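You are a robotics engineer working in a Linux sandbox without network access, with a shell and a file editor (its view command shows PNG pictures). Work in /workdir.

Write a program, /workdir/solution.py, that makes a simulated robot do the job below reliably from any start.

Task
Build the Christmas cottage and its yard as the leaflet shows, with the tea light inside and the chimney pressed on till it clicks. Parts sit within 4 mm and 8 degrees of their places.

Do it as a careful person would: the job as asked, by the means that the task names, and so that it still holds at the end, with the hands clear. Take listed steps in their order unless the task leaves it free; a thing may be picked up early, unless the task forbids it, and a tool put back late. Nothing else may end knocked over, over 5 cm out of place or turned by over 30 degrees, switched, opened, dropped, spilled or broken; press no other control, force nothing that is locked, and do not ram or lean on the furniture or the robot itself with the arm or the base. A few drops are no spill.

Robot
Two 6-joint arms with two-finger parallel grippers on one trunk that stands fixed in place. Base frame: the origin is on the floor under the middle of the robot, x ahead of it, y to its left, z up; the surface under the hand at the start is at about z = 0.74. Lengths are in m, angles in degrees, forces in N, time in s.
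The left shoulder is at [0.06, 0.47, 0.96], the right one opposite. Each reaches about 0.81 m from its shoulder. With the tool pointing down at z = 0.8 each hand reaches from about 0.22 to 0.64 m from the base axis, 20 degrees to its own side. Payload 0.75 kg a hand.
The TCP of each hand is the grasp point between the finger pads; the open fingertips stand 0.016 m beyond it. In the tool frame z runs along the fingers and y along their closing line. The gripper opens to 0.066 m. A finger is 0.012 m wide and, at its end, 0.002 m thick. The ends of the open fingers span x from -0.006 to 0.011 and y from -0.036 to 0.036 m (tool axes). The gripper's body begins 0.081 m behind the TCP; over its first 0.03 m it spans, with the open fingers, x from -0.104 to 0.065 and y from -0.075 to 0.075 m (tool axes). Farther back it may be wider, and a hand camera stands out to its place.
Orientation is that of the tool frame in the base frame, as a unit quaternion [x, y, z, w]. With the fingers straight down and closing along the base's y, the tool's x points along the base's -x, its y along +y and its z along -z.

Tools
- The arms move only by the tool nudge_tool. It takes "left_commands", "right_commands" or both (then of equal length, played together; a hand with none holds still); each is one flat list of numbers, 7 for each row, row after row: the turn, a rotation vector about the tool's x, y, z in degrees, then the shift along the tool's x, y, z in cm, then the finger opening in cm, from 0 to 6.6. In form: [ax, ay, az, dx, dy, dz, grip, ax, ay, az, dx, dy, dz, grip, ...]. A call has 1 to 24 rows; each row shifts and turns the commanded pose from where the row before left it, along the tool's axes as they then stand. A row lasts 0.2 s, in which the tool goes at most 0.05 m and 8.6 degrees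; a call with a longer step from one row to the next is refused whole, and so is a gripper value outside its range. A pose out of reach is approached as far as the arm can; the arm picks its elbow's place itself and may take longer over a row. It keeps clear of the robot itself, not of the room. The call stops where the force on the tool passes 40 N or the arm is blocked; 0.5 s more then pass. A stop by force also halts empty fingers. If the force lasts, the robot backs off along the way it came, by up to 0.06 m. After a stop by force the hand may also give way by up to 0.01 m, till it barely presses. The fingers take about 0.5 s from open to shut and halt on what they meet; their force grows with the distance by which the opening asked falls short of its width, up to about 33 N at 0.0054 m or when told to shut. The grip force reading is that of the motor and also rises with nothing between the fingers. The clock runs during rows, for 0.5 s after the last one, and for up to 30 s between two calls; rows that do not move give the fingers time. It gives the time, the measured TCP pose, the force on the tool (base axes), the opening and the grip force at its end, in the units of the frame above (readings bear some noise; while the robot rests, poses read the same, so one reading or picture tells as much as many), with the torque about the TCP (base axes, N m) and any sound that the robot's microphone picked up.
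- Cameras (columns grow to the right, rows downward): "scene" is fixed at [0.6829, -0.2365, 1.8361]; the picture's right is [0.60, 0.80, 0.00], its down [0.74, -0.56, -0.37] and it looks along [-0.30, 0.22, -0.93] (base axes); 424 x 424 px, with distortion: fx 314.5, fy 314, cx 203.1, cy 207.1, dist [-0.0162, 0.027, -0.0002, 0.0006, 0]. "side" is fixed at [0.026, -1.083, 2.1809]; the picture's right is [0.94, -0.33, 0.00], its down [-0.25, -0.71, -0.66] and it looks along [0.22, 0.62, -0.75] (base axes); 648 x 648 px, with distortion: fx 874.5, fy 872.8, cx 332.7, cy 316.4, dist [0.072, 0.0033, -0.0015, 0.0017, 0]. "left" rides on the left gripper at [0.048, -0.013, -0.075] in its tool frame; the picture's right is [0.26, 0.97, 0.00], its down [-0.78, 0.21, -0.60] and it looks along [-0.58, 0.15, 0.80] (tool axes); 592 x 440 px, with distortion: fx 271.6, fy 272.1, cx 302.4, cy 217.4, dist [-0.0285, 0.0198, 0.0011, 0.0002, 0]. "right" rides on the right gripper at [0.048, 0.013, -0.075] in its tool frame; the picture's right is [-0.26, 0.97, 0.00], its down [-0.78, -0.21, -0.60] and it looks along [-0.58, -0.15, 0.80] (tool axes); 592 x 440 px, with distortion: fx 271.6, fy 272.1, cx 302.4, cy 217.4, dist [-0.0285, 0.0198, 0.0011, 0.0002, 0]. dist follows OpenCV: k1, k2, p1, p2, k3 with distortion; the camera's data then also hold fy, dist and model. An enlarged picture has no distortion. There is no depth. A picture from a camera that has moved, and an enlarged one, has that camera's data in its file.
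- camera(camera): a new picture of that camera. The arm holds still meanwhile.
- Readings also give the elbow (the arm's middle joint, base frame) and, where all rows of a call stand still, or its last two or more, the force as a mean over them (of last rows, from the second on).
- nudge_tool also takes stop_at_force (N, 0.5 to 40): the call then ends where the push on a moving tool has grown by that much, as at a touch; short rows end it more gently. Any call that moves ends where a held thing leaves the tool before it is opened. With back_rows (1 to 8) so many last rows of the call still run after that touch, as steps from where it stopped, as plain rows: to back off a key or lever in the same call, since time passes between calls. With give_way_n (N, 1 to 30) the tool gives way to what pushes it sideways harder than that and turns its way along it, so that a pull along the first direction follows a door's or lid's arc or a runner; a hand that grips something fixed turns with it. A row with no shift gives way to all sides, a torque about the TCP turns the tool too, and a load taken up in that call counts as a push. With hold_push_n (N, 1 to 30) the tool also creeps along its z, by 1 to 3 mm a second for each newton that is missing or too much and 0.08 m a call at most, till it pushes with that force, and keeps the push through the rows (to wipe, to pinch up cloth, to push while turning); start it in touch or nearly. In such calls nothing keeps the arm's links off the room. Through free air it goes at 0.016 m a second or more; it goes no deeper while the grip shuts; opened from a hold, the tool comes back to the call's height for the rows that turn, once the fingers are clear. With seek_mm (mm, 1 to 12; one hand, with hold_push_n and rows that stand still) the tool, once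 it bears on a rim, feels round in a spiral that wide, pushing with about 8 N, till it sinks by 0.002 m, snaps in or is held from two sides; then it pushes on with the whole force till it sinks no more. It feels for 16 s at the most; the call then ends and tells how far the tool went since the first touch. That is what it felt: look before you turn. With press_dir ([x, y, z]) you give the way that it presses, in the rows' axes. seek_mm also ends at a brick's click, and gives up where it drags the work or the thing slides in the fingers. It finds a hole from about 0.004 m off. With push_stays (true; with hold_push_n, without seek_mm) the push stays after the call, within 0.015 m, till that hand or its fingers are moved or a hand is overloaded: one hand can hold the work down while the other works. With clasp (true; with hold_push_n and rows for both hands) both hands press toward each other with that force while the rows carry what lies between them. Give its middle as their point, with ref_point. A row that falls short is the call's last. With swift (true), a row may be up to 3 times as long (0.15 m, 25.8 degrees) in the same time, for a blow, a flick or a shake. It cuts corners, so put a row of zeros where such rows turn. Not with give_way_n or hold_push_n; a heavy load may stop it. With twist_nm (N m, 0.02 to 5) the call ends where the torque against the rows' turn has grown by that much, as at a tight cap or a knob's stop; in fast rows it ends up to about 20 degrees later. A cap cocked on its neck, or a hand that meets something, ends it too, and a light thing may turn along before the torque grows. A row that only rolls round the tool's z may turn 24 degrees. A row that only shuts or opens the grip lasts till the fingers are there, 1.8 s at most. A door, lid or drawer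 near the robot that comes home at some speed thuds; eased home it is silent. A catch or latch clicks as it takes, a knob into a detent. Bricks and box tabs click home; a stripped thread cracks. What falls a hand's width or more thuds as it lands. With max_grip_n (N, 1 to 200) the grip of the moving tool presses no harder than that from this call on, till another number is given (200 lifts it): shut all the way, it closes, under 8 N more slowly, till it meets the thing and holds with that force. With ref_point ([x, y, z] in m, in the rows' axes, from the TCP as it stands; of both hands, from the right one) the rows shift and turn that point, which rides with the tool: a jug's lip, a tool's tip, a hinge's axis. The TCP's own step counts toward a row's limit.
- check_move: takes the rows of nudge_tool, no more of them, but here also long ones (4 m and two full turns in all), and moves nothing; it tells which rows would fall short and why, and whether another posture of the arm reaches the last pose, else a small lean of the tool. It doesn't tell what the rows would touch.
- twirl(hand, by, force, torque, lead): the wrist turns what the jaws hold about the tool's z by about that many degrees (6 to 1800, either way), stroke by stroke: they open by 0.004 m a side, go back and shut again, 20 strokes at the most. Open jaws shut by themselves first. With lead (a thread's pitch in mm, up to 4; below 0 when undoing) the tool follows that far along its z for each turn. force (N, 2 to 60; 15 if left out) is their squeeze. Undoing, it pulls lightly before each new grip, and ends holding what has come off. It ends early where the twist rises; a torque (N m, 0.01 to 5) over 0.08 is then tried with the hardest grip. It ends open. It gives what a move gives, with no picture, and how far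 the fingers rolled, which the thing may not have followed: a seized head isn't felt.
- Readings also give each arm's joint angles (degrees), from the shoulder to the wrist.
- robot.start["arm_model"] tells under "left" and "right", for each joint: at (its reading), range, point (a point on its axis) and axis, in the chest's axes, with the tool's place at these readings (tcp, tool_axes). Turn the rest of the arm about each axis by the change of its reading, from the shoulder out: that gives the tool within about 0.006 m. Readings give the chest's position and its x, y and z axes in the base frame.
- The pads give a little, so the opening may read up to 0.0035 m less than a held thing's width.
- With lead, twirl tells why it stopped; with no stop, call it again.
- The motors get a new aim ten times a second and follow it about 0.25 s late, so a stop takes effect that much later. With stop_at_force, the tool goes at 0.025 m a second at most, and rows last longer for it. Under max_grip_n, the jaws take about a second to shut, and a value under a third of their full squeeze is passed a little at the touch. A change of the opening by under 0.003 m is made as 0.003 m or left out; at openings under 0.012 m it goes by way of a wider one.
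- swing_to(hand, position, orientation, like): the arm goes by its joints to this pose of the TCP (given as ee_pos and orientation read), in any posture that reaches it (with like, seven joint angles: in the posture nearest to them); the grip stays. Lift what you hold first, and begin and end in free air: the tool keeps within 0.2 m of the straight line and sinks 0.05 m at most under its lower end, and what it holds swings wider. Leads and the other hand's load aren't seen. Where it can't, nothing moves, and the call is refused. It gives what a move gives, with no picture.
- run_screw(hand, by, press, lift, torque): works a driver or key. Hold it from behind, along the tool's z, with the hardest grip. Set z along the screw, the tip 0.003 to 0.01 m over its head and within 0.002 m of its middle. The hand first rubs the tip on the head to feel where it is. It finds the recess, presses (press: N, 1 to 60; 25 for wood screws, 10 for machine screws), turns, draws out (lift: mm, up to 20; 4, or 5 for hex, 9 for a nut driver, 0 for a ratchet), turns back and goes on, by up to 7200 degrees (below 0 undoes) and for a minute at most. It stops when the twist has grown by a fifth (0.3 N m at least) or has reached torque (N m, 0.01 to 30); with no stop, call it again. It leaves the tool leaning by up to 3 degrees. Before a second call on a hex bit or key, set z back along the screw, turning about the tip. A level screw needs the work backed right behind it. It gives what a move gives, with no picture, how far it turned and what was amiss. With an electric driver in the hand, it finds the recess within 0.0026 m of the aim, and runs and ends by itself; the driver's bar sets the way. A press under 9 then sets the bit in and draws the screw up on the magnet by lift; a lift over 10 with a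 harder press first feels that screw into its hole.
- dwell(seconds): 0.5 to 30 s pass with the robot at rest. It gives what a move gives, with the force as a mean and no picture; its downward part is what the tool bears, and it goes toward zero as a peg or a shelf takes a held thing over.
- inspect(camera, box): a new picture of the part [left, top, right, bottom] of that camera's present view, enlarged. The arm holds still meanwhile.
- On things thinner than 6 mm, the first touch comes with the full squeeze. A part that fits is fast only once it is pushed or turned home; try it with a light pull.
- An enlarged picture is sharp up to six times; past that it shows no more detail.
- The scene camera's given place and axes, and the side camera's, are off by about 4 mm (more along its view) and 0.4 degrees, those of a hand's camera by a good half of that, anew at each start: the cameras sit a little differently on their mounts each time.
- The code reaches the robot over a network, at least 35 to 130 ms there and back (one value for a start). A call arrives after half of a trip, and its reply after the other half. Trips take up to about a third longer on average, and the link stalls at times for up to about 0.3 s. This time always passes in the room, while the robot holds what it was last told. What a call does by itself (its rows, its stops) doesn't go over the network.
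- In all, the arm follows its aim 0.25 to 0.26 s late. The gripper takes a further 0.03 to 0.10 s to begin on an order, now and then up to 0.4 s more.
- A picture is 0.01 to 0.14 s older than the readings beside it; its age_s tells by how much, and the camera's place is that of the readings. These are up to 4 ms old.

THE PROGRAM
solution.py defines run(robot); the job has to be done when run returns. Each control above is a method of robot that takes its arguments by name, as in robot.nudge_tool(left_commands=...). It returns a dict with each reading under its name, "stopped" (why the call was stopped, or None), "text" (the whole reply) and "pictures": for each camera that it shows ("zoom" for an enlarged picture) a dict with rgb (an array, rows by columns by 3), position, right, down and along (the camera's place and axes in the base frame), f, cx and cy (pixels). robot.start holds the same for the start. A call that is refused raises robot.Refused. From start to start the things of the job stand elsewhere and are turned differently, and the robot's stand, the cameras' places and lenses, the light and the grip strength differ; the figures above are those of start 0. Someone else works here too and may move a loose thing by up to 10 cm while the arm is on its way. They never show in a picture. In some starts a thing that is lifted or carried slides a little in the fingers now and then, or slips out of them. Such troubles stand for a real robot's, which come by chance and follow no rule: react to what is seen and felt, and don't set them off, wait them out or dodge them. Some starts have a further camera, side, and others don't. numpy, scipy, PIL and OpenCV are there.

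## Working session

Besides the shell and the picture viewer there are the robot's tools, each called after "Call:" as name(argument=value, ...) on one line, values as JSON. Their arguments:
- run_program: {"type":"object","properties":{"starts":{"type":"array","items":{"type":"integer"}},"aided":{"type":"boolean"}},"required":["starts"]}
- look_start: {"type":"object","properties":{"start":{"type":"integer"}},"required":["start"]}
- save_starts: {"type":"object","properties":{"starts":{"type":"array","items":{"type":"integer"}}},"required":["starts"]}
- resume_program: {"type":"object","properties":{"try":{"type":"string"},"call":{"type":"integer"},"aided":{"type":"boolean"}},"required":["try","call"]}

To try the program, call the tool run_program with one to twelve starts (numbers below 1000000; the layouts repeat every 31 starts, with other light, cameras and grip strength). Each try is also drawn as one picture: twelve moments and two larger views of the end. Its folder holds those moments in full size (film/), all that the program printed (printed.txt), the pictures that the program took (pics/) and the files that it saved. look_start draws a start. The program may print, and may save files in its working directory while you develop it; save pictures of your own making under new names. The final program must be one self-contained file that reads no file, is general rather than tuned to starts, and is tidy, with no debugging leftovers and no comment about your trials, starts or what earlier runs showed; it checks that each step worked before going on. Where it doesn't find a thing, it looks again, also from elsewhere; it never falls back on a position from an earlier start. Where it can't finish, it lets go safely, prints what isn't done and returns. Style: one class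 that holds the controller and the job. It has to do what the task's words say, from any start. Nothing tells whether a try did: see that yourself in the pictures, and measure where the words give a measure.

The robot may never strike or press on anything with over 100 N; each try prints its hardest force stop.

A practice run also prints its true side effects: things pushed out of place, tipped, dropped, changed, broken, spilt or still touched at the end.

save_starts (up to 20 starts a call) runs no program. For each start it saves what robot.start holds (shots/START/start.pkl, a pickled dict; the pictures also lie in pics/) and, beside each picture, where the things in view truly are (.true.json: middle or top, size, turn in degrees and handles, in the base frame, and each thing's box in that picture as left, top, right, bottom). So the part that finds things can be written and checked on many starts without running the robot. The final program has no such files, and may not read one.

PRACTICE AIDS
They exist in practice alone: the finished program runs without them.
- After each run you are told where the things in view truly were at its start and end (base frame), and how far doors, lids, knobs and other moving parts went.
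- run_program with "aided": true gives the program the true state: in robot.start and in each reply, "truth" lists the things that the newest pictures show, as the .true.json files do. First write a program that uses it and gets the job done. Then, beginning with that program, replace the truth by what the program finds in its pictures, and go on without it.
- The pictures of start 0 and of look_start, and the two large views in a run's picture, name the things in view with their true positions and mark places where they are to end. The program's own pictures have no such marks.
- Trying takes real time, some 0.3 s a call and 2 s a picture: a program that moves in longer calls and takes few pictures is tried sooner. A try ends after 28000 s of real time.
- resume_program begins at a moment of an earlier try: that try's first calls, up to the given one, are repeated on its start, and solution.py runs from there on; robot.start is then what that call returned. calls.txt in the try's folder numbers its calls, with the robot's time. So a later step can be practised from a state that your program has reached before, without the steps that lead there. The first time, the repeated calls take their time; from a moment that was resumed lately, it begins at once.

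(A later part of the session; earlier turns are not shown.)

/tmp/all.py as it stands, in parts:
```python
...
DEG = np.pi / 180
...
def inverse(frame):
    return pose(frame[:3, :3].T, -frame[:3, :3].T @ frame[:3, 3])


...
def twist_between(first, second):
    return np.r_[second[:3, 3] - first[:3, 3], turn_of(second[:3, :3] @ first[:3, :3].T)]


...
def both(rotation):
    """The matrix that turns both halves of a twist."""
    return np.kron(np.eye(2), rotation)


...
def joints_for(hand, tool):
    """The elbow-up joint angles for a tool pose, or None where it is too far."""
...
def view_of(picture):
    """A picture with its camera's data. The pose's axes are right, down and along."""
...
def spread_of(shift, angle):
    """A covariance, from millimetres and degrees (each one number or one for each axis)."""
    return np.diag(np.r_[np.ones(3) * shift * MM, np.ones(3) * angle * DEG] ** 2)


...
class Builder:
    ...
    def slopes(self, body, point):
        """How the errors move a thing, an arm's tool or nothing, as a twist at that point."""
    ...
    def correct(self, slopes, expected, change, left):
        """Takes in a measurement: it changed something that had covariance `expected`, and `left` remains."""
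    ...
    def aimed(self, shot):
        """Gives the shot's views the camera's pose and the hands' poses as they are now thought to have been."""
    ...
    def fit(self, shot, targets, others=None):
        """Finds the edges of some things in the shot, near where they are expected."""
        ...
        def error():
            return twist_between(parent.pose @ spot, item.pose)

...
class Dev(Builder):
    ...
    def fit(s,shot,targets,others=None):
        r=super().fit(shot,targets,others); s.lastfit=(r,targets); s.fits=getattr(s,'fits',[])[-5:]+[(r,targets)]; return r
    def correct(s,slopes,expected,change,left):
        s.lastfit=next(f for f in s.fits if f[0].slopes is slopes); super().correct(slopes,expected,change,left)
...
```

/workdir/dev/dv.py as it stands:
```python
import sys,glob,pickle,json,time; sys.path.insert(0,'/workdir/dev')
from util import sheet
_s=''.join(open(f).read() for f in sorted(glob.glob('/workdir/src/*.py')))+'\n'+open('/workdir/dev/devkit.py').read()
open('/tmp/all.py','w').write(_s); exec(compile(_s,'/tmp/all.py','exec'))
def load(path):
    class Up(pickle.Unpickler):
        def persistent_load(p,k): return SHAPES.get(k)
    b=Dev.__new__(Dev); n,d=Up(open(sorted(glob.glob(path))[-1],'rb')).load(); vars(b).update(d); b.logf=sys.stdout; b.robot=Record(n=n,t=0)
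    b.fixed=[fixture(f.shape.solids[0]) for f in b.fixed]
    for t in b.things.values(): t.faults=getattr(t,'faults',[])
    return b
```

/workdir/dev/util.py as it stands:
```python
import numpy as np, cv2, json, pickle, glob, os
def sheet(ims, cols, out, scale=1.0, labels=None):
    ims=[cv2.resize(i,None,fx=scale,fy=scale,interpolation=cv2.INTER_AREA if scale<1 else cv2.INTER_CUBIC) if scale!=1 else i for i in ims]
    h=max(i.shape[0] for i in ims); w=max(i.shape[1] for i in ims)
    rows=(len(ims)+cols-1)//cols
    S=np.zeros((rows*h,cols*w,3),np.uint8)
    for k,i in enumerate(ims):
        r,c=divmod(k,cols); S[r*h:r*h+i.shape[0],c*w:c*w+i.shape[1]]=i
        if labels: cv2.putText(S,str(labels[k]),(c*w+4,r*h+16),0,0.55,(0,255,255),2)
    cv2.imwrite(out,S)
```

```bash
cd /workdir; dev/sm 38 | cut -c1-700; cat /tmp/mc_b.txt | cut -c1-200; ps aux | grep "mc.py" | head -2
```

```text
38: pre:0 post1:2 post2:2 post3:1 post4:1 tealight:1 gable1:1 gable2:1 windowwall:1 doorwall:1 roof:1 chimney:1H @505[<heard: snap>] roof:0 greentree:1H pinktree:2 redtree:1 snowman:1 lamp:1 fence1:1 fence2:2 review:0
45: pre:0 @0[ASIDE green tree] post1:1 post2:1 post3:2 post4:1 tealight:1 gable1:1 gable2:2 windowwall:1 doorwall:1 roof:1 chimney:0 @537[X ?*10; GAVE UP]
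48: pre:0 post1:3 post2:1 post3:1 post4:2 tealight:1 gable1:1 gable2:1 windowwall:1 doorwall:1 roof:1 chimney:1H @498[<heard: snap>] roof:0 greentree:1 pinktree:1 redtree:1H snowman:1 lamp:1 fence1:1 fence2:1 review:0 roof:0 review:0
51: pre:0 post1:1 post2:1 post3:1 post4:2 tealight:1 gable1:1 gable2:1 windowwall:2 doorwall:1 roof:1 chimney:1 @513[<heard: snap>] roof:0 greentree:1H pinktree:2 redtree:1 snowman:1 lamp:1 fence1:1 fence2:1 review:0
56: pre:0 post1:1 post2:1 post3:1 post4:2 tealight:1 @329[ASIDE red tree] gable1:1 gable2:1 windowwall:2 doorwall:1 roof:1 chimney:1H @639[<heard: snap>] roof:0 greentree:1 pinktree:1H redtree:1H snowman:1 lamp:1 fence1:1 fence2:1 review:0
58: pre:0 @0[ASIDE red tree] post1:1 post2:1 post3:4 post4:2 tealight:1 gable1:1 gable2:1 windowwall:1 doorwall:1 roof:1 chimney:1 @562[<heard: snap>] roof:0 greentree:1H pinktree:1H redtree:1H snowman:1H lamp:1 fence1:1 fence2:1H review:0
112: pre:0 post1:2 post2:1 post3:1 post4:2 tealight:1 gable1:1 gable2:1 windowwall:1 doorwall:1 roof:1 chimney:1H @517[<heard: snap>] roof:0 greentree:2H pinktree:2 redtree:1HH snowman:1 lamp:1 fence1:1 fence2:1 review:0
122: pre:0 @0[<stopped in row 1 (left hand): the force >] post1:2 post2:3 post3:1 post4:1 tealight:1 gable1:1 gable2:1 windowwall:1 doorwall:2 roof:1 chimney:1H @597[<heard: snap>] roof:0 greentree:1H pinktree:1H redtree:1HH snowman:1 lamp:1 fence1:1 fence2:1 review:0
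116 ok 523s n=639 T:left*3; T:right; A:green tree; h:gree*3; h:gabl; h:pink; h:red *2
127 ok 131s n=581 h:post*2; h:tea ; T:left*2; h:gree; h:fenc
29 ok 89s n=561 T:left*2; F:gable 2; h:chim; h:gree; h:pink; h:red *2
27 ok 120s n=553 A:red tree; h:pink; h:red ; h:snow; h:fenc
25 ok 136s n=547 A:red tree; h:chim; h:pink; h:red 
142 ok 98s n=570 moved; T:moved; h:tea ; h:chim; h:gree; h:red *2
143 ok 139s n=532 A:chimney; F:chimney; h:gree
144 ok 76s n=501 h:chim; h:red 
145 ok 107s n=530 F:tea light; h:gree
146 ok 97s n=511 h:chim; h:gree
147 ok 241s n=518 A:chimney; h:gree; h:pink; h:fenc
148 FAIL red tree 279s n=462 moved; T:moved; A:green tree; h:gree*3; F:chimney; A:red tree*4; T:no grip gets hold of the red tree*4; EXC
149 FAIL tea light 90s n=126 moved; T:moved; A:tea light*5; T:no grip gets hold of the tea light*5; EXC
150 FAIL tea light 212s n=139 A:tea light*5; T:no grip gets hold of the tea light*5; EXC
151 ok 68s n=524 F:pink tree; h:pink; h:lamp; h:fenc*2
152 ok 106s n=603 h:tea ; A:pink tree; h:pink*3; A:red tree; h:gree
153 ok 98s n=503 h:gree
154 ok 136s n=587 moved; T:moved; h:tea ; h:chim; F:green tree; h:gree; h:pink; h:fenc
155 ok 54s n=490 h:red 
156 ok 57s n=506 h:red 
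157 FAIL chimney 154s n=315 A:chimney*5; T:no grip gets hold of the chimney*5; EXC
158 ok 80s n=536 h:lamp; h:fenc*2
159 ok 73s n=499 h:gree; h:pink
160 ok 57s n=513 h:chim; h:gree
161 FAIL green tree 169s n=476 T:left; F:gable 2; h:gabl*2; h:wind; F:roof; h:roof; h:chim; A:green tree*5; T:no grip gets hold of the green tree*5; h:red ; EXC
162 ok 87s n=560 h:chim; h:red ; h:lamp; h:fenc
163 ok 90s n=548 h:chim; h:gree; h:fenc
164 ok 112s n=527 A:tea light; h:tea 
165 ok 68s n=531 moved; T:moved; h:gree; h:pink
166 ok 138s n=537 A:tea light; F:tea light; h:chim; h:gree
167 ok 50s n=506 moved; T:moved; h:red 
168 ok 82s n=513 h:gree; h:pink; h:lamp; h:fenc
169 ok 75s n=514 h:gree; h:pink; h:fenc
170 ok 71s n=513 h:pink; h:red 
171 ok 93s n=530 h:red ; A:snowman; h:snow; h:fenc
172 ok 55s n=500 h:red 
173 ok 97s n=573 h:gree; h:red *2; h:fenc
174 ok 97s n=538 F:chimney; h:chim; h:red ; h:fenc
175 FAIL red tree 161s n=380 A:tea light; moved; T:moved; A:red tree*5; T:no grip gets hold of the red tree*5; EXC
176 ok 76s n=513 h:gree; h:pink; h:fenc
177 ok 54s n=503 h:chim; h:red 
178 ok 70s n=551 moved; T:moved; T:left; h:chim; h:gree
179 ok 74s n=504 h:chim; h:red 
180 ok 96s n=577 A:roof; h:roof; h:chim; h:gree
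181 ok 64s n=511 h:chim; h:gree; h:red 
182 ok 118s n=540 h:gree; h:pink; h:red 
183 ok 97s n=580 F:chimney; A:chimney; h:gree; h:red *2
184 ok 89s n=522 h:tea ; h:chim; h:gree; h:pink
185 ok 72s n=518 A:snowman; h:snow; h:fenc
186 ok 76s n=546 moved; T:moved; h:chim; h:gree; h:pink; h:red *2
187 ok 52s n=515 T:left; h:red 
188 ok 76s n=523 h:tea ; h:gree
189 ok 75s n=553 F:gable 2; T:left; h:chim; h:gree
190 ok 93s n=540 h:gree; h:red ; A:snowman; h:snow
191 FAIL window wall 52s n=250 F:gable 2; h:gabl*2; T:left; A:window wall*5; T:no grip gets hold of the window wall*5; EXC
192 ok 58s n=510 h:chim; h:gree; h:red 
193 ok 94s n=528 moved; T:moved; h:tea ; h:gree; h:snow; h:fenc
194 ok 81s n=528 h:red ; h:snow; h:fenc
195 ok 118s n=566 moved; T:moved; A:red tree; h:gree; h:red ; h:lamp; h:fenc*2
196 ok 73s n=524 h:gree; h:fenc
197 ok 99s n=524 h:red ; h:fenc
198 ok 55s n=508 h:red 
199 ok 74s n=519 h:gree
200 ok 114s n=563 A:tea light; h:tea ; moved; T:moved; h:chim; h:red ; h:fenc*2
201 ok 85s n=517 moved; T:moved; h:gree; h:fenc
202 ok 73s n=535 h:gree; h:fenc
203 FAIL tea light 82s n=137 moved; T:moved; A:tea light*5; T:no grip gets hold of the tea light*5; EXC
204 ok 76s n=520 A:pink tree; h:pink; h:red 
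205 FAIL tea light 106s n=134 A:tea light*5; T:no grip gets hold of the tea light*5; EXC
206 ok 73s n=524 F:chimney; h:gree; h:pink; h:fenc
207 ok 86s n=528 h:gree
208 ok 71s n=517 h:fenc
209 ok 69s n=514 h:chim; h:pink; h:red 
210 ok 133s n=592 moved; T:moved; A:red tree; h:gree; h:fenc
211 ok 156s n=612 T:left; A:green tree; h:gree*3; F:chimney; h:chim; h:red *2; h:fenc
212 ok 64s n=541 moved; T:moved; h:chim; h:gree; h:pink; h:red *2
213 ok 77s n=546 h:lamp; h:fenc*2
214 FAIL green tree 125s n=371 F:tea light; T:left; h:chim; A:green tree*5; T:no grip gets hold of the green tree*5; EXC
215 FAIL chimney 203s n=333 moved; T:moved; T:left*3; A:chimney*4; T:no grip gets hold of the chimney*4; EXC
216 ok 57s n=517 h:chim; h:red 
217 ok 58s n=507 h:red 
218 ok 77s n=536 h:pink; h:red ; h:fenc*2
219 ok 736s n=561 A:pink tree; h:pink*3; A:red tree; h:red 
220 ok 67s n=517 h:chim; h:red 
221 ok 75s n=523 h:gree
222 ok 82s n=541 h:chim; h:gree
223 FAIL window wall 48s n=238 h:gabl; T:left; A:window wall*5; T:no grip gets hold of the window wall*5; EXC
224 ok 104s n=535 h:chim; h:gree
225 ok 80s n=517 moved; T:moved; h:chim; h:gree
226 FAIL tea light 91s n=145 A:tea light*5; T:no grip gets hold of the tea light*5; EXC
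227 ok 120s n=552 moved; T:moved; h:gree; h:pink; h:fenc
228 ok 61s n=507 h:red 
229 FAIL window wall 67s n=265 T:left; A:post 4; h:post; h:gabl; A:window wall*4; T:no grip gets hold of the window wall*4; EXC
230 ok 92s n=548 A:red tree; h:gree
231 ok 109s n=552 h:chim; h:pink*2; h:fenc
232 ok 93s n=563 h:gree; h:lamp; h:fenc*2
233 ok 90s n=558 h:tea ; F:chimney; h:chim; h:gree; F:red tree; h:red *2
234 ok 73s n=514 h:gree; h:pink; h:fenc
235 ok 84s n=587 A:roof; h:roof; moved; T:moved; h:tea ; h:wind; h:pink; h:lamp; h:fenc
236 ok 80s n=546 h:chim; h:gree; h:red *2
237 ok 56s n=494 moved; T:moved; h:red 
238 ok 120s n=619 A:tea light; h:post*2; T:left*2; h:gabl*2; h:gree; h:fenc
239 ok 84s n=494 h:red 
240 FAIL pink tree 160s n=400 h:tea ; T:left*2; h:gree; A:pink tree*4; T:no grip gets hold of the pink tree*4; EXC
241 FAIL red tree 166s n=389 A:red tree*5; T:no grip gets hold of the red tree*5; EXC
242 FAIL window wall 47s n=236 T:left; A:window wall*5; T:no grip gets hold of the window wall*5; EXC
243 ok 81s n=514 h:tea ; F:gable 2; h:chim; h:red 
244 ok 173s n=543 A:chimney; F:chimney; h:red 
245 ok 116s n=628 moved; T:moved; h:tea ; F:gable 2; h:gabl*2; h:wind; h:chim; A:pink tree; h:pink*3; F:green tree; h:gree; h:lamp; h:fenc
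246 ok 55s n=493 h:red 
247 ok 78s n=538 moved; T:moved; h:chim; h:fenc*2
248 ok 100s n=527 moved; T:moved; F:chimney; h:lamp; h:fenc*2
249 ok 69s n=514 h:tea ; F:chimney; h:pink
250 ok 147s n=551 h:chim; h:gree; h:pink; h:fenc
251 ok 88s n=536 h:chim; h:gree
252 FAIL red tree 268s n=481 A:green tree; h:gree*2; F:chimney; h:chim; A:red tree*4; T:no grip gets hold of the red tree*4; EXC
253 ok 173s n=626 A:green tree; h:gree*3; A:pink tree; h:pink*3; h:red 
254 ok 62s n=503 moved; T:moved; F:gable 2; h:gree; h:red 
255 ok 91s n=535 h:tea ; h:chim; h:gree; h:pink; h:fenc
256 ok 75s n=514 moved; T:moved; h:gree; h:pink
257 ok 159s n=581 A:green tree; h:chim; F:pink tree; h:pink*2; A:snowman; h:snow; h:fenc
258 ok 83s n=546 h:pink; h:red ; h:lamp; h:fenc*2
259 FAIL tea light 187s n=136 A:tea light*5; T:no grip gets hold of the tea light*5; EXC
agent    10475  0.0  0.0   4320  2644 ?        S    19:55   0:00 grep mc.py
```

```bash
cd /workdir && grep -n "PIN\|PLAN chim\|TROUBLE\|closed chim\|seek.*chim" runs/038_start45/log.txt | cut -c1-200 | head -60
```

```text
24:[27 74s] PIN#19 green tree True [ 533.41 -106.7   782.18] tilt 47 0.71/2.76/0.80 0.58/2.10/0.51 0.48/1.77/0.41 0.42/1.64/0.37 0.41/1.60/0.37
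27:[35 86s] PIN#22 pink tree True [ 696.24 -318.58  753.24] tilt 107 0.72/1.48/0.76 0.42/0.74/0.58 0.34/0.64/0.27 0.26/0.52/0.60 0.27/0.49/0.51
30:[44 101s] PIN#25 red tree True [ 602.58 -436.45  788.44] tilt 0 0.74/2.32/0.81 0.49/1.45/0.79 0.41/1.33/0.41 0.54/1.29/0.58 0.35/1.12/0.67
33:[55 126s] PIN#28 tea light True [ 315.38 -263.84  765.44] tilt 40 0.87/1.81/0.91 0.52/1.28/0.17 0.57/1.27/0.22 0.65/1.23/0.19 0.54/1.20/0.25 0.35/1.81/0.91
36:[66 150s] PIN#31 chimney True [ 587.17 -204.07  767.69] tilt 85 0.89/1.07/0.77 0.63/0.75/0.83 0.64/0.72/0.79 0.60/0.64/0.77 0.51/0.55/0.35 0.35/1.07/0.77
52:[96 207s] PIN#41 green tree True [ 437.87 -509.48  754.79] tilt 102 0.77/4.23/0.74 0.66/3.67/0.68 0.43/2.04/0.35 0.30/1.44/0.33 0.26/1.44/0.48
285:[501 843s] PIN#147 roof True [515.63 265.18 792.82] tilt 0 0.15/2.13/0.31 0.17/1.68/0.22 0.10/1.58/0.34 0.10/1.15/0.17 0.13/0.73/0.19 0.35/2.13/0.83
305:[537 905s] PLAN chimney 3.2s start right 90/r0 3.51 end right 90/r0 1.15  = 9.3
308:[543 928s]   seek#158 chimney 0.15>0.30
309:[543 928s] TROUBLE the chimney is not where it was expected
313:[553 947s] PIN#161 chimney True [ 587.39 -204.37  768.54] tilt 85 0.86/1.04/0.76 0.62/0.75/0.78 0.63/0.67/0.78 0.55/0.66/0.44 0.54/0.56/0.32 0.35/1.04/0.77
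314:[553 947s] PLAN chimney 3.6s start right 90/r0 3.47 end right 90/r0 1.15  = 9.2
317:[556 955s]   seek#163 chimney 0.13>0.50
318:[556 955s] TROUBLE the chimney is not where it was expected
322:[566 972s] PIN#166 chimney True [ 587.6  -204.52  768.28] tilt 85 0.87/1.04/0.78 0.69/0.81/0.66 0.75/0.79/0.78 0.55/0.67/0.78 0.32/0.34/0.43 0.35/1.04/0.76
323:[566 972s] PLAN chimney 3.9s start right 90/r0 3.59 end right 90/r0 1.15  = 9.3
326:[569 981s]   seek#168 chimney 0.15>0.34
327:[569 981s] TROUBLE the chimney is not where it was expected
331:[579 997s] PIN#171 chimney True [ 587.84 -204.57  768.24] tilt 85 0.90/1.06/0.78 0.59/0.71/0.73 0.60/0.68/0.77 0.56/0.58/0.34 0.47/0.56/0.25 0.35/1.06/0.77
332:[579 997s] PLAN chimney 3.4s start right 90/r0 3.66 end right 90/r0 1.15  = 9.4
335:[582 1006s]   seek#173 chimney 0.16>0.29
336:[582 1006s] TROUBLE the chimney is not where it was expected
340:[592 1022s] PIN#176 chimney True [ 587.97 -204.26  768.27] tilt 85 0.89/1.05/0.83 0.67/0.78/0.73 0.57/0.62/0.71 0.47/0.56/0.28 0.40/0.44/0.38 0.35/1.05/0.81
341:[592 1022s] PLAN chimney 4.0s start right 90/r0 3.78 end right 90/r0 1.15  = 9.5
344:[595 1032s]   seek#178 chimney 0.13>0.32
345:[595 1032s] TROUBLE the chimney is not where it was expected
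349:[604 1046s] PIN#181 chimney True [ 587.9  -204.43  768.12] tilt 85 0.90/1.06/0.77 0.67/0.79/0.59 0.57/0.68/0.78 0.41/0.46/0.34 0.32/0.34/0.29 0.35/1.06/0.75
350:[604 1046s] PLAN chimney 3.6s start right 90/r0 3.74 end right 90/r0 1.15  = 9.5
353:[607 1055s]   seek#183 chimney 0.17>0.31
354:[607 1055s] TROUBLE the chimney is not where it was expected
358:[617 1072s] PIN#186 chimney True [ 587.92 -204.17  768.04] tilt 85 0.90/1.07/0.82 0.57/0.62/0.73 0.46/0.53/0.28 0.32/0.33/0.33 0.29/0.32/0.26 0.35/1.07/0.81
359:[617 1072s] PLAN chimney 3.8s start right 90/r0 3.79 end right 90/r0 1.15  = 9.5
362:[620 1080s]   seek#188 chimney 0.16>0.29
363:[620 1080s] TROUBLE the chimney is not where it was expected
367:[630 1097s] PIN#191 chimney True [ 587.83 -204.29  768.29] tilt 85 0.89/1.06/0.76 0.56/0.67/0.69 0.26/0.31/0.48 0.25/0.27/0.25 0.19/0.21/0.17 0.35/1.06/0.76
368:[630 1097s] PLAN chimney 4.1s start right 90/r0 3.73 end right 90/r0 1.15  = 9.5
371:[633 1106s]   seek#193 chimney 0.16>0.28
372:[633 1106s] TROUBLE the chimney is not where it was expected
376:[643 1123s] PIN#196 chimney True [ 587.79 -204.68  768.52] tilt 85 0.86/1.03/0.77 0.68/0.81/0.62 0.58/0.62/0.72 0.32/0.34/0.42 0.25/0.26/0.21 0.35/1.03/0.73
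377:[643 1123s] PLAN chimney 3.7s start right 90/r0 3.62 end right 90/r0 1.15  = 9.4
380:[646 1132s]   seek#198 chimney 0.14>0.31
381:[646 1132s] TROUBLE the chimney is not where it was expected
385:[655 1147s] PIN#201 chimney True [ 587.97 -204.67  768.02] tilt 85 0.89/1.06/0.79 0.67/0.79/0.63 0.53/0.64/0.48 0.31/0.33/0.44 0.25/0.30/0.47 0.35/1.06/0.81
386:[655 1147s] PLAN chimney 3.9s start right 90/r0 3.79 end right 90/r0 1.15  = 9.5
389:[658 1156s]   seek#203 chimney 0.16>0.29
390:[658 1156s] TROUBLE the chimney is not where it was expected
```

```bash
cd /workdir && ls -l --time-style=full-iso runs/038_start45/{cp_survey*,film.png} runs/038_start56/film.png /tmp/mc_b.txt | cut -c30-; sed -n 305,312p runs/038_start45/log.txt | cut -c1-220; dev/show /tmp/v.png 1 420 runs/038_start45/see/157.jpg runs/038_start45/see/pin161.jpg
```

```text
996 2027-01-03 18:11:44.606944364 +0000 /tmp/mc_b.txt
943 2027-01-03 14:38:24.470011212 +0000 runs/038_start45/cp_survey_19.pkl
865 1970-01-01 00:00:00.000000000 +0000 runs/038_start45/film.png
799 1970-01-01 00:00:00.000000000 +0000 runs/038_start56/film.png
[537 905s] PLAN chimney 3.2s start right 90/r0 3.51 end right 90/r0 1.15  = 9.3
[543 928s]   doubt
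[543 928s]   see#157 r sur 0.0  !board:0.00 !snowman:0.00 !pink tree:0.00 !red tree:0.00 !chimney:0.00
[543 928s]   seek#158 chimney 0.15>0.30
[543 928s] TROUBLE the chimney is not where it was expected
[543 928s]   doubt
[546 939s]   see#159 r sur 0.6 boar:80/81(0.7) rack:36/37(1.2) 
[550 947s]   see#160 r sur 0.8 boar:98/103(1.0) 
```

View /tmp/v.png

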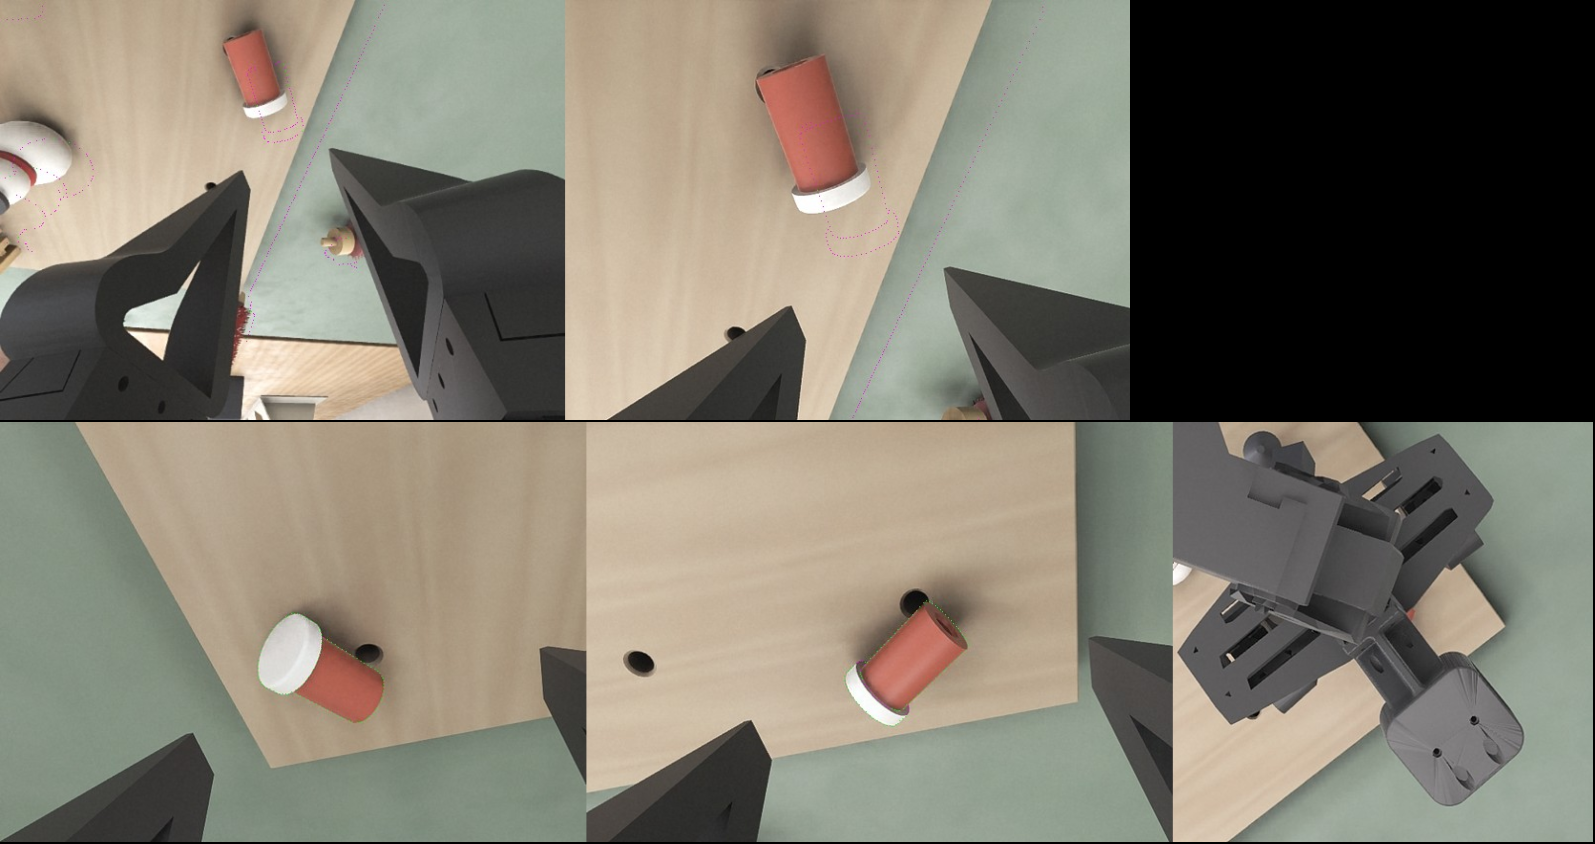

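```bash
cd /workdir && ls runs/038_start45 | head -40 | tr '\n' ' '; sed -n 538,545p runs/038_start45/calls.txt | cut -c1-250; cd dev; export OMP_NUM_THREADS=1 OPENBLAS_NUM_THREADS=1; cat > t84.py <<'EOF'
from dv import *
b=load('/workdir/runs/038_start45/cp_end*')
for m in b.moves:
    if 536<m[-1]<558 and m[0]=='right': print(m[-1],'aim',m[3]/DEG,'got',m[4]/DEG,len(m[2]),'j5 min %.0f'%min([a[4]/DEG for a in m[2]]+[999]), 'j6',[round(a[5]/DEG) for a in m[2]][::4])
b=load('/workdir/runs/038_start45/cp_trouble_543*'); a=b.arms['right']
print(a.error[:6]/DEG, np.sqrt(np.diag(b.spread)[a.slot][:6])/DEG, a.error[6:12]*U, a.error[12:18]*U,a.error[18:]*U)
S=b.slopes(a,a.tool[:3,3]); print(np.sqrt(np.diag(S@b.spread@S.T))*U)
EOF
python t84.py; grep -n "see#.* r " ../runs/038_start45/log.txt | sed -n '1,200p' | awk '{print $6}' | tr '\n' ' '
```

```text
calls.txt cp_doorwall_491.pkl cp_drag_108.pkl cp_drag_123.pkl cp_end_664.pkl cp_finish_658.pkl cp_gable1_355.pkl cp_gable2_404.pkl cp_post1_158.pkl cp_post2_193.pkl cp_post3_234.pkl cp_post4_271.pkl cp_roof_537.pkl cp_survey_19.pkl cp_tealight_311.pkl cp_trouble_543.pkl cp_trouble_556.pkl cp_trouble_569.pkl cp_trouble_582.pkl cp_trouble_595.pkl cp_trouble_607.pkl cp_trouble_620.pkl cp_trouble_633.pkl cp_trouble_646.pkl cp_trouble_658.pkl cp_windowwall_447.pkl film film.png log.txt pics printed.txt see solution.py 538 914.9 s nudge_tool
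539 920.3 s nudge_tool
540 925.7 s nudge_tool
541 928.5 s nudge_tool
542 928.6 s camera
543 928.7 s inspect
544 935.6 s nudge_tool
545 939.2 s nudge_tool
541 aim [26.01 64.37 26.54 -4.31 92.04 85.57] got [26.19 64.81 27.3  -4.39 92.13 85.63] 81 j5 min 51 j6 [88, 76, 67, 60, 53, 46, 39, 32, 28, 34, 40, 46, 52, 58, 64, 70, 76, 82, 84, 85, 86]
545 aim [ 15.83  47.05  62.56  25.53  70.11 -83.47] got [ 15.9   47.51  62.12  25.3   70.46 -83.36] 37 j5 min 70 j6 [86, 79, 56, 34, 11, -12, -35, -57, -80, -83]
549 aim [27.81 49.44 54.32 -0.65 73.56 28.7 ] got [27.7  50.01 54.   -0.43 74.01 28.5 ] 26 j5 min 72 j6 [-83, -74, -51, -29, -6, 17, 29]
554 aim [25.25 63.89 26.91 -2.23 92.37 85.22] got [25.43 64.24 27.73 -2.22 92.21 84.82] 11 j5 min 75 j6 [34, 54, 75]
[ 1.04  0.46 -0.03 -2.71 -5.    1.68] [0.39 0.14 0.1  0.06 0.08 0.18] [-7.36  0.74  1.95 -0.5  -0.33  0.17] [-0. -0. -0.  0. -0. -0.] [ 5.2   1.86 -2.66  0.05  0.08  0.12]
[1.26 1.3  1.11 0.23 0.23 0.31]
2.3 2.1 1.9 3.2 1.0 2.7 2.8 1.1 0.6 1.0 1.1 1.2 1.2 0.8 2.6 0.8 1.7 1.3 0.3 2.0 2.1 0.8 0.9 1.2 0.7 1.1 2.2 0.8 1.8 1.3 2.4 0.8 1.5 1.3 2.1 0.9 2.5 1.5 1.3 2.3 0.7 1.5 2.4 2.3 1.1 1.7 1.4 1.8 1.0 1.8 0.6 0.8 2.7 1.1 1.9 0.8 0.6 1.8 1.3 3.5 1.1 0.8 2.6 1.2 2.4 1.0 1.0 1.9 1.6 2.7 1.1 2.3 0.0 0.6 0.8 0.0 0.6 0.7 0.0 0.5 0.6 0.0 0.4 0.7 0.0 0.3 0.4 0.0 0.3 0.6 0.1 0.4 0.5 0.0 0.4 0.6 0.2 0.3 0.5 0.0 
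```

```bash
cd /workdir && ls runs/038_start45/pics | wc -l; ls runs/038_start45/pics | tail -5; cat src/c_vision.py | sed -n 1,215p
```

```text
602
698_zoom.png
700_right.json
700_right.png
701_zoom.json
701_zoom.png
# ---------------------------------------------------------------- seeing

def view_of(picture):
    """A picture with its camera's data. The pose's axes are right, down and along."""
    left, _, right = np.linalg.svd(np.array([picture["right"], picture["down"], picture["along"]]).T)
    return Record(rgb=np.asarray(picture["rgb"], np.float32), pose=pose(left @ right, picture["position"]),
                  focal=np.array([picture["f"], picture.get("fy", picture["f"])]),
                  centre=np.array([picture["cx"], picture["cy"]]), dist=np.array(picture["dist"]) if "dist" in picture else None,
                  size=np.array(np.shape(picture["rgb"])[1::-1]), hands=[])


def project(view, points):
    local = (points - view.pose[:3, 3]) @ view.pose[:3, :3]
    plane = local[..., :2] / np.maximum(local[..., 2:], 1e-4)
    if view.dist is not None:
        k1, k2, p1, p2, k3 = view.dist
        x, y = plane[..., 0], plane[..., 1]
        r = np.minimum(x * x + y * y, 2.5)
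        gain = 1 + r * (k1 + r * (k2 + r * k3))
        plane = np.stack([x * gain + 2 * p1 * x * y + p2 * (r + 2 * x * x),
                          y * gain + 2 * p2 * x * y + p1 * (r + 2 * y * y)], -1)
    return plane * view.focal + view.centre


def in_view(view, pixels, border=2):
    return np.all((pixels >= border) & (pixels <= view.size - 1 - border), -1)


def colours_at(image, pixels):
    """Interpolated colours at an array of pixels with at least two leading dimensions."""
    rows = np.ascontiguousarray(np.clip(pixels, -9, 9999).reshape(len(pixels), -1, 2), np.float32)
    return cv2.remap(image, rows, None, cv2.INTER_LINEAR,
                     borderMode=cv2.BORDER_REPLICATE).reshape(pixels.shape[:-1] + image.shape[2:])


def cast(things, eye, rays):
    """How far each ray goes, and the material that it meets (-1 for none)."""
    depth, material = np.full(len(rays), np.inf), np.full(len(rays), -1)
    for item in things:
        toward = carry(item.pose, item.shape.middle) - eye
        passing = np.flatnonzero(toward @ toward - (rays @ toward) ** 2 < (item.shape.radius + 0.003) ** 2)
        if not len(passing):
            continue
        origin, local = carry(inverse(item.pose), eye), rays[passing] @ item.pose[:3, :3]
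        toward = item.shape.middles - origin
        near = (toward ** 2).sum(1)[:, None] - (toward @ local.T) ** 2 < item.shape.radii[:, None] ** 2
        for index in np.flatnonzero(near.any(1)):
            body, chosen = item.shape.solids[index], passing[near[index]]
            slope = body.planes[:, :3] @ local[near[index]].T
            reach = -(body.planes[:, :3] @ origin + body.planes[:, 3])[:, None] / np.where(np.abs(slope) < 1e-9, 1e-9, slope)
            enter = np.where(slope < 0, reach, -np.inf).max(0)
            leave = np.where(slope >= 0, reach, np.inf).min(0)
            hit = (enter < leave) & (enter > 0) & (enter < depth[chosen])
            depth[chosen[hit]], material[chosen[hit]] = enter[hit], body.material
    return depth, material


def outline(view, things, targets, spacing=4.0):
    """Points on the targets' visible edges, with the colours to be expected on their two sides."""
    eye, found = view.pose[:3, 3], []
    for index, item in enumerate(targets):
        model = item.shape
        sight = carry(inverse(item.pose), eye) - model.points
        front = [(face * sight).sum(1) > 0 for face in model.faces]
        seen = model.length * norm(np.cross(model.along, unit(sight))) * view.focal[0] / norm(sight)
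        keep = (front[0] != front[1]) & (model.lot * spacing < seen)
        found.append(np.c_[carry(item.pose, model.points[keep]), model.along[keep] @ item.pose[:3, :3].T,
                           model.material[keep], np.full(keep.sum(), index)])
    found = np.vstack(found)
    found = found[in_view(view, project(view, found[:, :3]), 4) & ((found[:, :3] - eye) @ view.pose[:3, 2] > 0.02)]
    points, own = found[:, :3], found[:, 6].astype(int)
    distance, rays = norm(points - eye), unit(points - eye)
    across = unit(np.cross(rays, found[:, 3:6]))
    step = 1.2 / view.focal[0] * across
    depth, material = cast(things + view.hands, eye, unit(np.vstack([rays - step, rays + step, rays - 3 * step, rays + 3 * step, rays])))
    depth, material = depth.reshape(5, -1), material.reshape(5, -1)
    expected, unknown = PALETTE[material[:2]], material[:2] <= 0
    sampled = unknown | (np.sort(material[:2].T)[:, None] == ALIKE).all(2).any(1)
    if sampled.any():
        expected[sampled] = colours_at(view.rgb, project(view, eye + rays + [-6 * step, 6 * step]))[sampled]
    contrast = np.log(expected[1] + 20) - np.log(expected[0] + 20)
    below = project(view, points - 0.01 * Z)
    side, top = colours_at(view.rgb, np.array([below, 2 * project(view, points) - below])).sum(2) if len(points) else (0, 0)
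    keep = ((material[:2] == own).any(0) & ((material[:4] > 0) | (depth[:4] > distance + 5 * MM)).all(0)
            & (norm(contrast) > 0.12 + 0.3 * unknown.any(0)) & (depth[4] > distance - 1.5 * MM)
            & ~(np.isin(material[:2], SHADED).any(0) & (side > 0.87 * top)))
    points = points - np.outer(own == MATERIAL["hole"], Z * 1.2 * MM)
    pixel = np.maximum(distance / view.focal[0], np.isin(own, BRISTLY) * MM)
    return Record(points=points[keep], across=across[keep], pixel=pixel[keep], contrast=contrast[keep],
                  step=(expected[1] - expected[0])[keep], owner=found[keep, 7].astype(int), known=~sampled.any(0)[keep])


def edge_slopes(edges, targets, directions):
    """How far the targets' twists take each edge point along a direction of its own."""
    origins = np.array([item.pose[:3, 3] for item in targets])[edges.owner]
    slopes = np.zeros((len(origins), len(targets), 6))
    slopes[np.arange(len(origins)), edges.owner] = np.c_[directions, np.cross(edges.points - origins, directions)]
    return slopes.reshape(len(origins), 6 * len(targets))


def hue_of(colours):
    return colours - colours.mean(-1, keepdims=True)


def agreement(steps, contrast, strictness):
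    """The part of each step of colour that goes the way of the contrast, less a share of the rest."""
    agreeing = (steps * unit(contrast)).sum(-1)
    return agreeing - strictness * np.sqrt(np.maximum((steps ** 2).sum(-1) - agreeing ** 2, 0))


def find_edges(view, edges, reach):
    """For each edge point: how many pixels across it the picture's edge lies, and how sure that is.

    An edge counts if it has the expected contrast, or else, as the light may undo that, the expected change of hue.
    """
    pixels = project(view, edges.points)
    stride = project(view, edges.points + edges.across * edges.pixel[:, None]) - pixels
    sideways = stride[:, ::-1] * [1, -1]
    offsets = np.arange(-np.ceil(reach) - 4, np.ceil(reach) + 4.1, 0.5)
    grid = (pixels[:, None, None] + offsets[:, None, None] * stride[:, None, None]
            + np.array([-1.2, 0, 1.2])[:, None] * sideways[:, None, None])
    profile = colours_at(view.rgb, grid).mean(2)
    slope = 2 * ndimage.gaussian_filter1d(profile, 1.8, axis=1, order=1, mode="nearest")
    relative = slope / (ndimage.gaussian_filter1d(profile, 3, axis=1, mode="nearest") + 20)
    contrast = edges.contrast[:, None]
    hue = hue_of(contrast)
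    strength = np.clip([agreement(relative, contrast, 0.4) / (0.14 * norm(contrast)),
                        (agreement(hue_of(relative), hue, 0.4) - 0.004) / (0.14 * norm(hue) + 0.01) * (norm(hue) > 0.05)], 0, 1)
    rise = np.array([(slope * unit(edges.step)[:, None]).sum(2), norm(slope + hue_of(slope))])
    peak = (rise >= np.roll(rise, 1, 2)) & (rise > np.roll(rise, -1, 2)) & (np.abs(offsets) <= reach)
    share = np.clip(rise / np.maximum((rise * peak).max(2, keepdims=True), 1e-6), 0, 1)
    strength[1] *= 0.7
    merit = peak * strength * np.sqrt(share) * np.exp(-(offsets / reach) ** 2)
    way, rows = merit.max(2).argmax(0), np.arange(len(pixels))
    best = np.clip(merit[way, rows].argmax(1), 1, len(offsets) - 2)
    low, top, high = (rise[way, rows, best + shift] for shift in (-1, 0, 1))
    offset = offsets[best] + 0.25 * np.clip((high - low) / np.maximum(2 * top - low - high, 1e-6), -1, 1)
    return offset, strength[way, rows, best] ** 2 * (merit[way, rows, best] > 0.1) * in_view(view, pixels, 3)


def align(views, others, targets, spread, start, reaches):
    """Twists the targets, within their joint covariance, till their edges lie on the pictures' edges.

    Gives the twists, their new covariance, and for each target how many edge points were to be seen and found.
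    """
    stiffness, change = linalg.block_diag(np.linalg.inv(spread), 1 / 0.3 ** 2), np.r_[start, 0]
    for reach in reaches:
        placed = [moved(item, twisted(item.pose, twist)) for item, twist in zip(targets, change[:-1].reshape(-1, 6))]
        rows = [np.zeros((0, len(change) + 3))]
        for view in views:
            edges = outline(view, others + placed, placed)
            if len(edges.points):
                slopes = edge_slopes(edges, placed, edges.across / edges.pixel[:, None])
                offset, sure = find_edges(view, edges, reach)
                rows.append(np.c_[slopes, np.sign(edges.step.sum(1)), offset + slopes @ change[:-1], sure, edges.owner])
        rows = np.vstack(rows)
        slopes, (offset, sure, owner) = rows[:, :-3], rows[:, -3:].T
        for width in np.geomspace(reach, max(reach / 4, 1.0), 5):
            weight = sure / (1 + ((offset - slopes @ change) / width) ** 2) ** 2 / (1.5 * width) ** 2
            system = slopes.T @ (slopes * weight[:, None]) + stiffness
            change = np.linalg.solve(system, slopes.T @ (weight * offset))
    hits = (sure > 0.1) & (np.abs(offset - slopes @ change) < 1.6)
    seen, found = (np.bincount(owner.astype(int), weights, len(targets)) for weights in (None, hits))
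    return Record(change=change[:-1], spread=np.linalg.inv(system)[:-1, :-1], seen=seen, found=found)


def search(view, others, targets, spread, trials=3000):
    """The targets' twists, within their joint covariance, at which their edges agree best with the picture."""
    edges = outline(view, others + targets, targets)
    if len(edges.points) < 6:
        return np.zeros(len(spread))
    chosen = np.flatnonzero(edges.known | (edges.known.sum() < 40))
    edges = Record(**{name: values[chosen[::len(chosen) // 250 + 1]] for name, values in vars(edges).items()})
    root = np.linalg.cholesky(spread)
    slopes = edge_slopes(edges, targets, edges.across / edges.pixel[:, None]) @ root
    power, axes = np.linalg.eigh(slopes.T @ slopes / len(slopes))
    sizes = np.sqrt(np.maximum(power[-6:], 1e-9))
    axes, pixels = root @ axes[:, -6:] / sizes, project(view, edges.points)
    rates = np.stack([project(view, edges.points + MM * axis) - pixels for axis in np.eye(3)], -1) / MM
    drift = np.stack([edge_slopes(edges, targets, rates[:, row]) @ axes for row in (0, 1)], 1)
    stride = np.einsum("nij,nj->ni", rates, edges.across * edges.pixel[:, None])
    spans, best, step = 3 * sizes, np.zeros((1, 6)), np.inf
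    while step > 2 and spans.max() > 3:
        step = 2.0
        while np.prod(2 * (spans // step) + 1) * len(best) > trials:
            step *= 1.1
        tries = (best[:, None] + lattice(*zip(np.eye(6) * step, (spans // step).astype(int)))).reshape(-1, 6)
        image = np.log(cv2.GaussianBlur(view.rgb, (0, 0), 0.7 * step) + 20)
        places = pixels + (drift @ tries.T).transpose(2, 0, 1)
        rise = colours_at(image, places + 1.2 * step * stride) - colours_at(image, places - 1.2 * step * stride)
        scores = np.clip(agreement(rise, edges.contrast, 0.7) / (0.6 * norm(edges.contrast)), 0, 1).mean(1)
        best = tries[np.argsort(-scores * np.exp(-norm(tries / sizes) ** 2 / 80))[:4]]
        spans = np.minimum(spans, 0.7 * step)
    return axes @ best[0]


def lattice(*steps):
    """All sums of whole multiples of some twists, each given as (twist, greatest multiple)."""
    counts = np.meshgrid(*[np.arange(-count, count + 1) for _, count in steps])
    return sum(count.reshape(-1, 1) * np.asarray(twist) for count, (twist, _) in zip(counts, steps))


def spread_of(shift, angle):
    """A covariance, from millimetres and degrees (each one number or one for each axis)."""
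    return np.diag(np.r_[np.ones(3) * shift * MM, np.ones(3) * angle * DEG] ** 2)


# ---------------------------------------------------------------- finding things by their colours

HUE_AXES = np.array([[0.333, 0.333, 0.333], [0.707, 0, -0.707], [-0.408, 0.816, -0.408]], np.float32)
BEARINGS = unit(Rotation.create_group("I").apply([0.3, 0.15, 1]))


def evidence(view, things, step=2):
    """For each material: how much better it explains each pixel than the known things do, from -1 to 1.
```

```bash
cd /workdir && ls runs/038_start45/pics | tail -24 | tr '\n' ' '; cat runs/038_start45/pics/700_right.json; cd dev; export OMP_NUM_THREADS=1 OPENBLAS_NUM_THREADS=1; cat > t85.py <<'EOF'
from dv import *
def pic(p):
    j=json.load(open(p+'.json')); j['rgb']=cv2.imread(p+'.png')[...,::-1]; return j
b=load('/workdir/runs/038_start45/cp_trouble_658*'); a=b.arms['right']; b.keep=False
v=view_of(pic('/workdir/runs/038_start45/pics/700_right'))
shot=b.aimed(Record(camera='right',arm=a,views=[v],given=v.pose,moment=b.moment))
print(joints_for('right',shot.given@inverse(a.lens))/DEG,a.joints/DEG)
b.things['chimney'].sure=True
T=[t for t in b.things.values() if t.sure]
loc=slice(a.slot.start+12,a.slot.start+18); b.spread[loc,loc]+=spread_of(10,3)
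before=a.tool.copy()
for _ in range(2):
    r=b.fit(shot,T); print(r.overall,r.found,r.seen); b.correct(r.slopes,r.expected,r.change,r.spread)
    tw=twist_between(before,a.tool); print('world',tw*U,'tool',both(before[:3,:3].T)@tw*U)
    S=b.slopes(a,a.tool[:3,3])[:,a.slot][:,:6]; print('joints',np.linalg.solve(S,tw)/DEG); b.spread[loc,loc]+=spread_of(3,1)
print(before)
EOF
python t85.py
```

```text
685_scene.json 685_scene.png 686_zoom.json 686_zoom.png 688_right.json 688_right.png 689_zoom.json 689_zoom.png 692_right.json 692_right.png 693_zoom.json 693_zoom.png 695_right.json 695_right.png 696_zoom.json 696_zoom.png 697_scene.json 697_scene.png 698_zoom.json 698_zoom.png 700_right.json 700_right.png 701_zoom.json 701_zoom.png {"position": [0.5795, -0.1754, 0.9001], "right": [0.9632, 0.2594, -0.0703], "down": [0.244, -0.7349, 0.6328], "along": [0.1125, -0.6267, -0.7712], "f": 271.6, "cx": 302.4, "cy": 217.4, "fy": 272.1, "dist": [-0.0285, 0.0198, 0.0011, 0.0002, 0], "model": "radial", "age_s": 0.049}[25.27 64.6  27.19 -2.01 92.51 85.22] [25.27 64.6  27.19 -2.01 92.51 85.22]
0.9511111111111111 [ 0. 68. 39.  0.  8.  0.  0.  0.  0.  0.  0.  0.  0.  0.  0.  0.  0. 21.  8.  0. 55.] [ 0 68 39  0 11  0  0  0  0  0  0  0  0  0  0  0  0 22  9  0 56]
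world [ 12.58 -10.28  -0.67   0.09   0.21  -1.21] tool [-15.03   5.82   2.11   0.25   0.18   1.19]
joints [ -1.47   5.33 -10.51   0.19   5.28  -0.71]
0.960352422907489 [ 0. 68. 40.  0.  8.  0.  0.  0.  0.  0.  0.  0.  0.  0.  0.  0.  0. 22.  9.  0. 56.] [ 0 68 40  0 11  0  0  0  0  0  0  0  0  0  0  0  0 22 10  0 56]
world [ 12.29 -10.7   -0.74   0.09   0.23  -1.22] tool [-15.25   5.36   2.19   0.27   0.19   1.2 ]
joints [-1.5   5.08 -9.99  0.2   5.03 -0.7 ]
[[-0.49  0.87  0.05  0.6 ]
 [ 0.86  0.5  -0.08 -0.22]
 [-0.09  0.   -1.    0.83]
 [ 0.    0.    0.    1.  ]]
```

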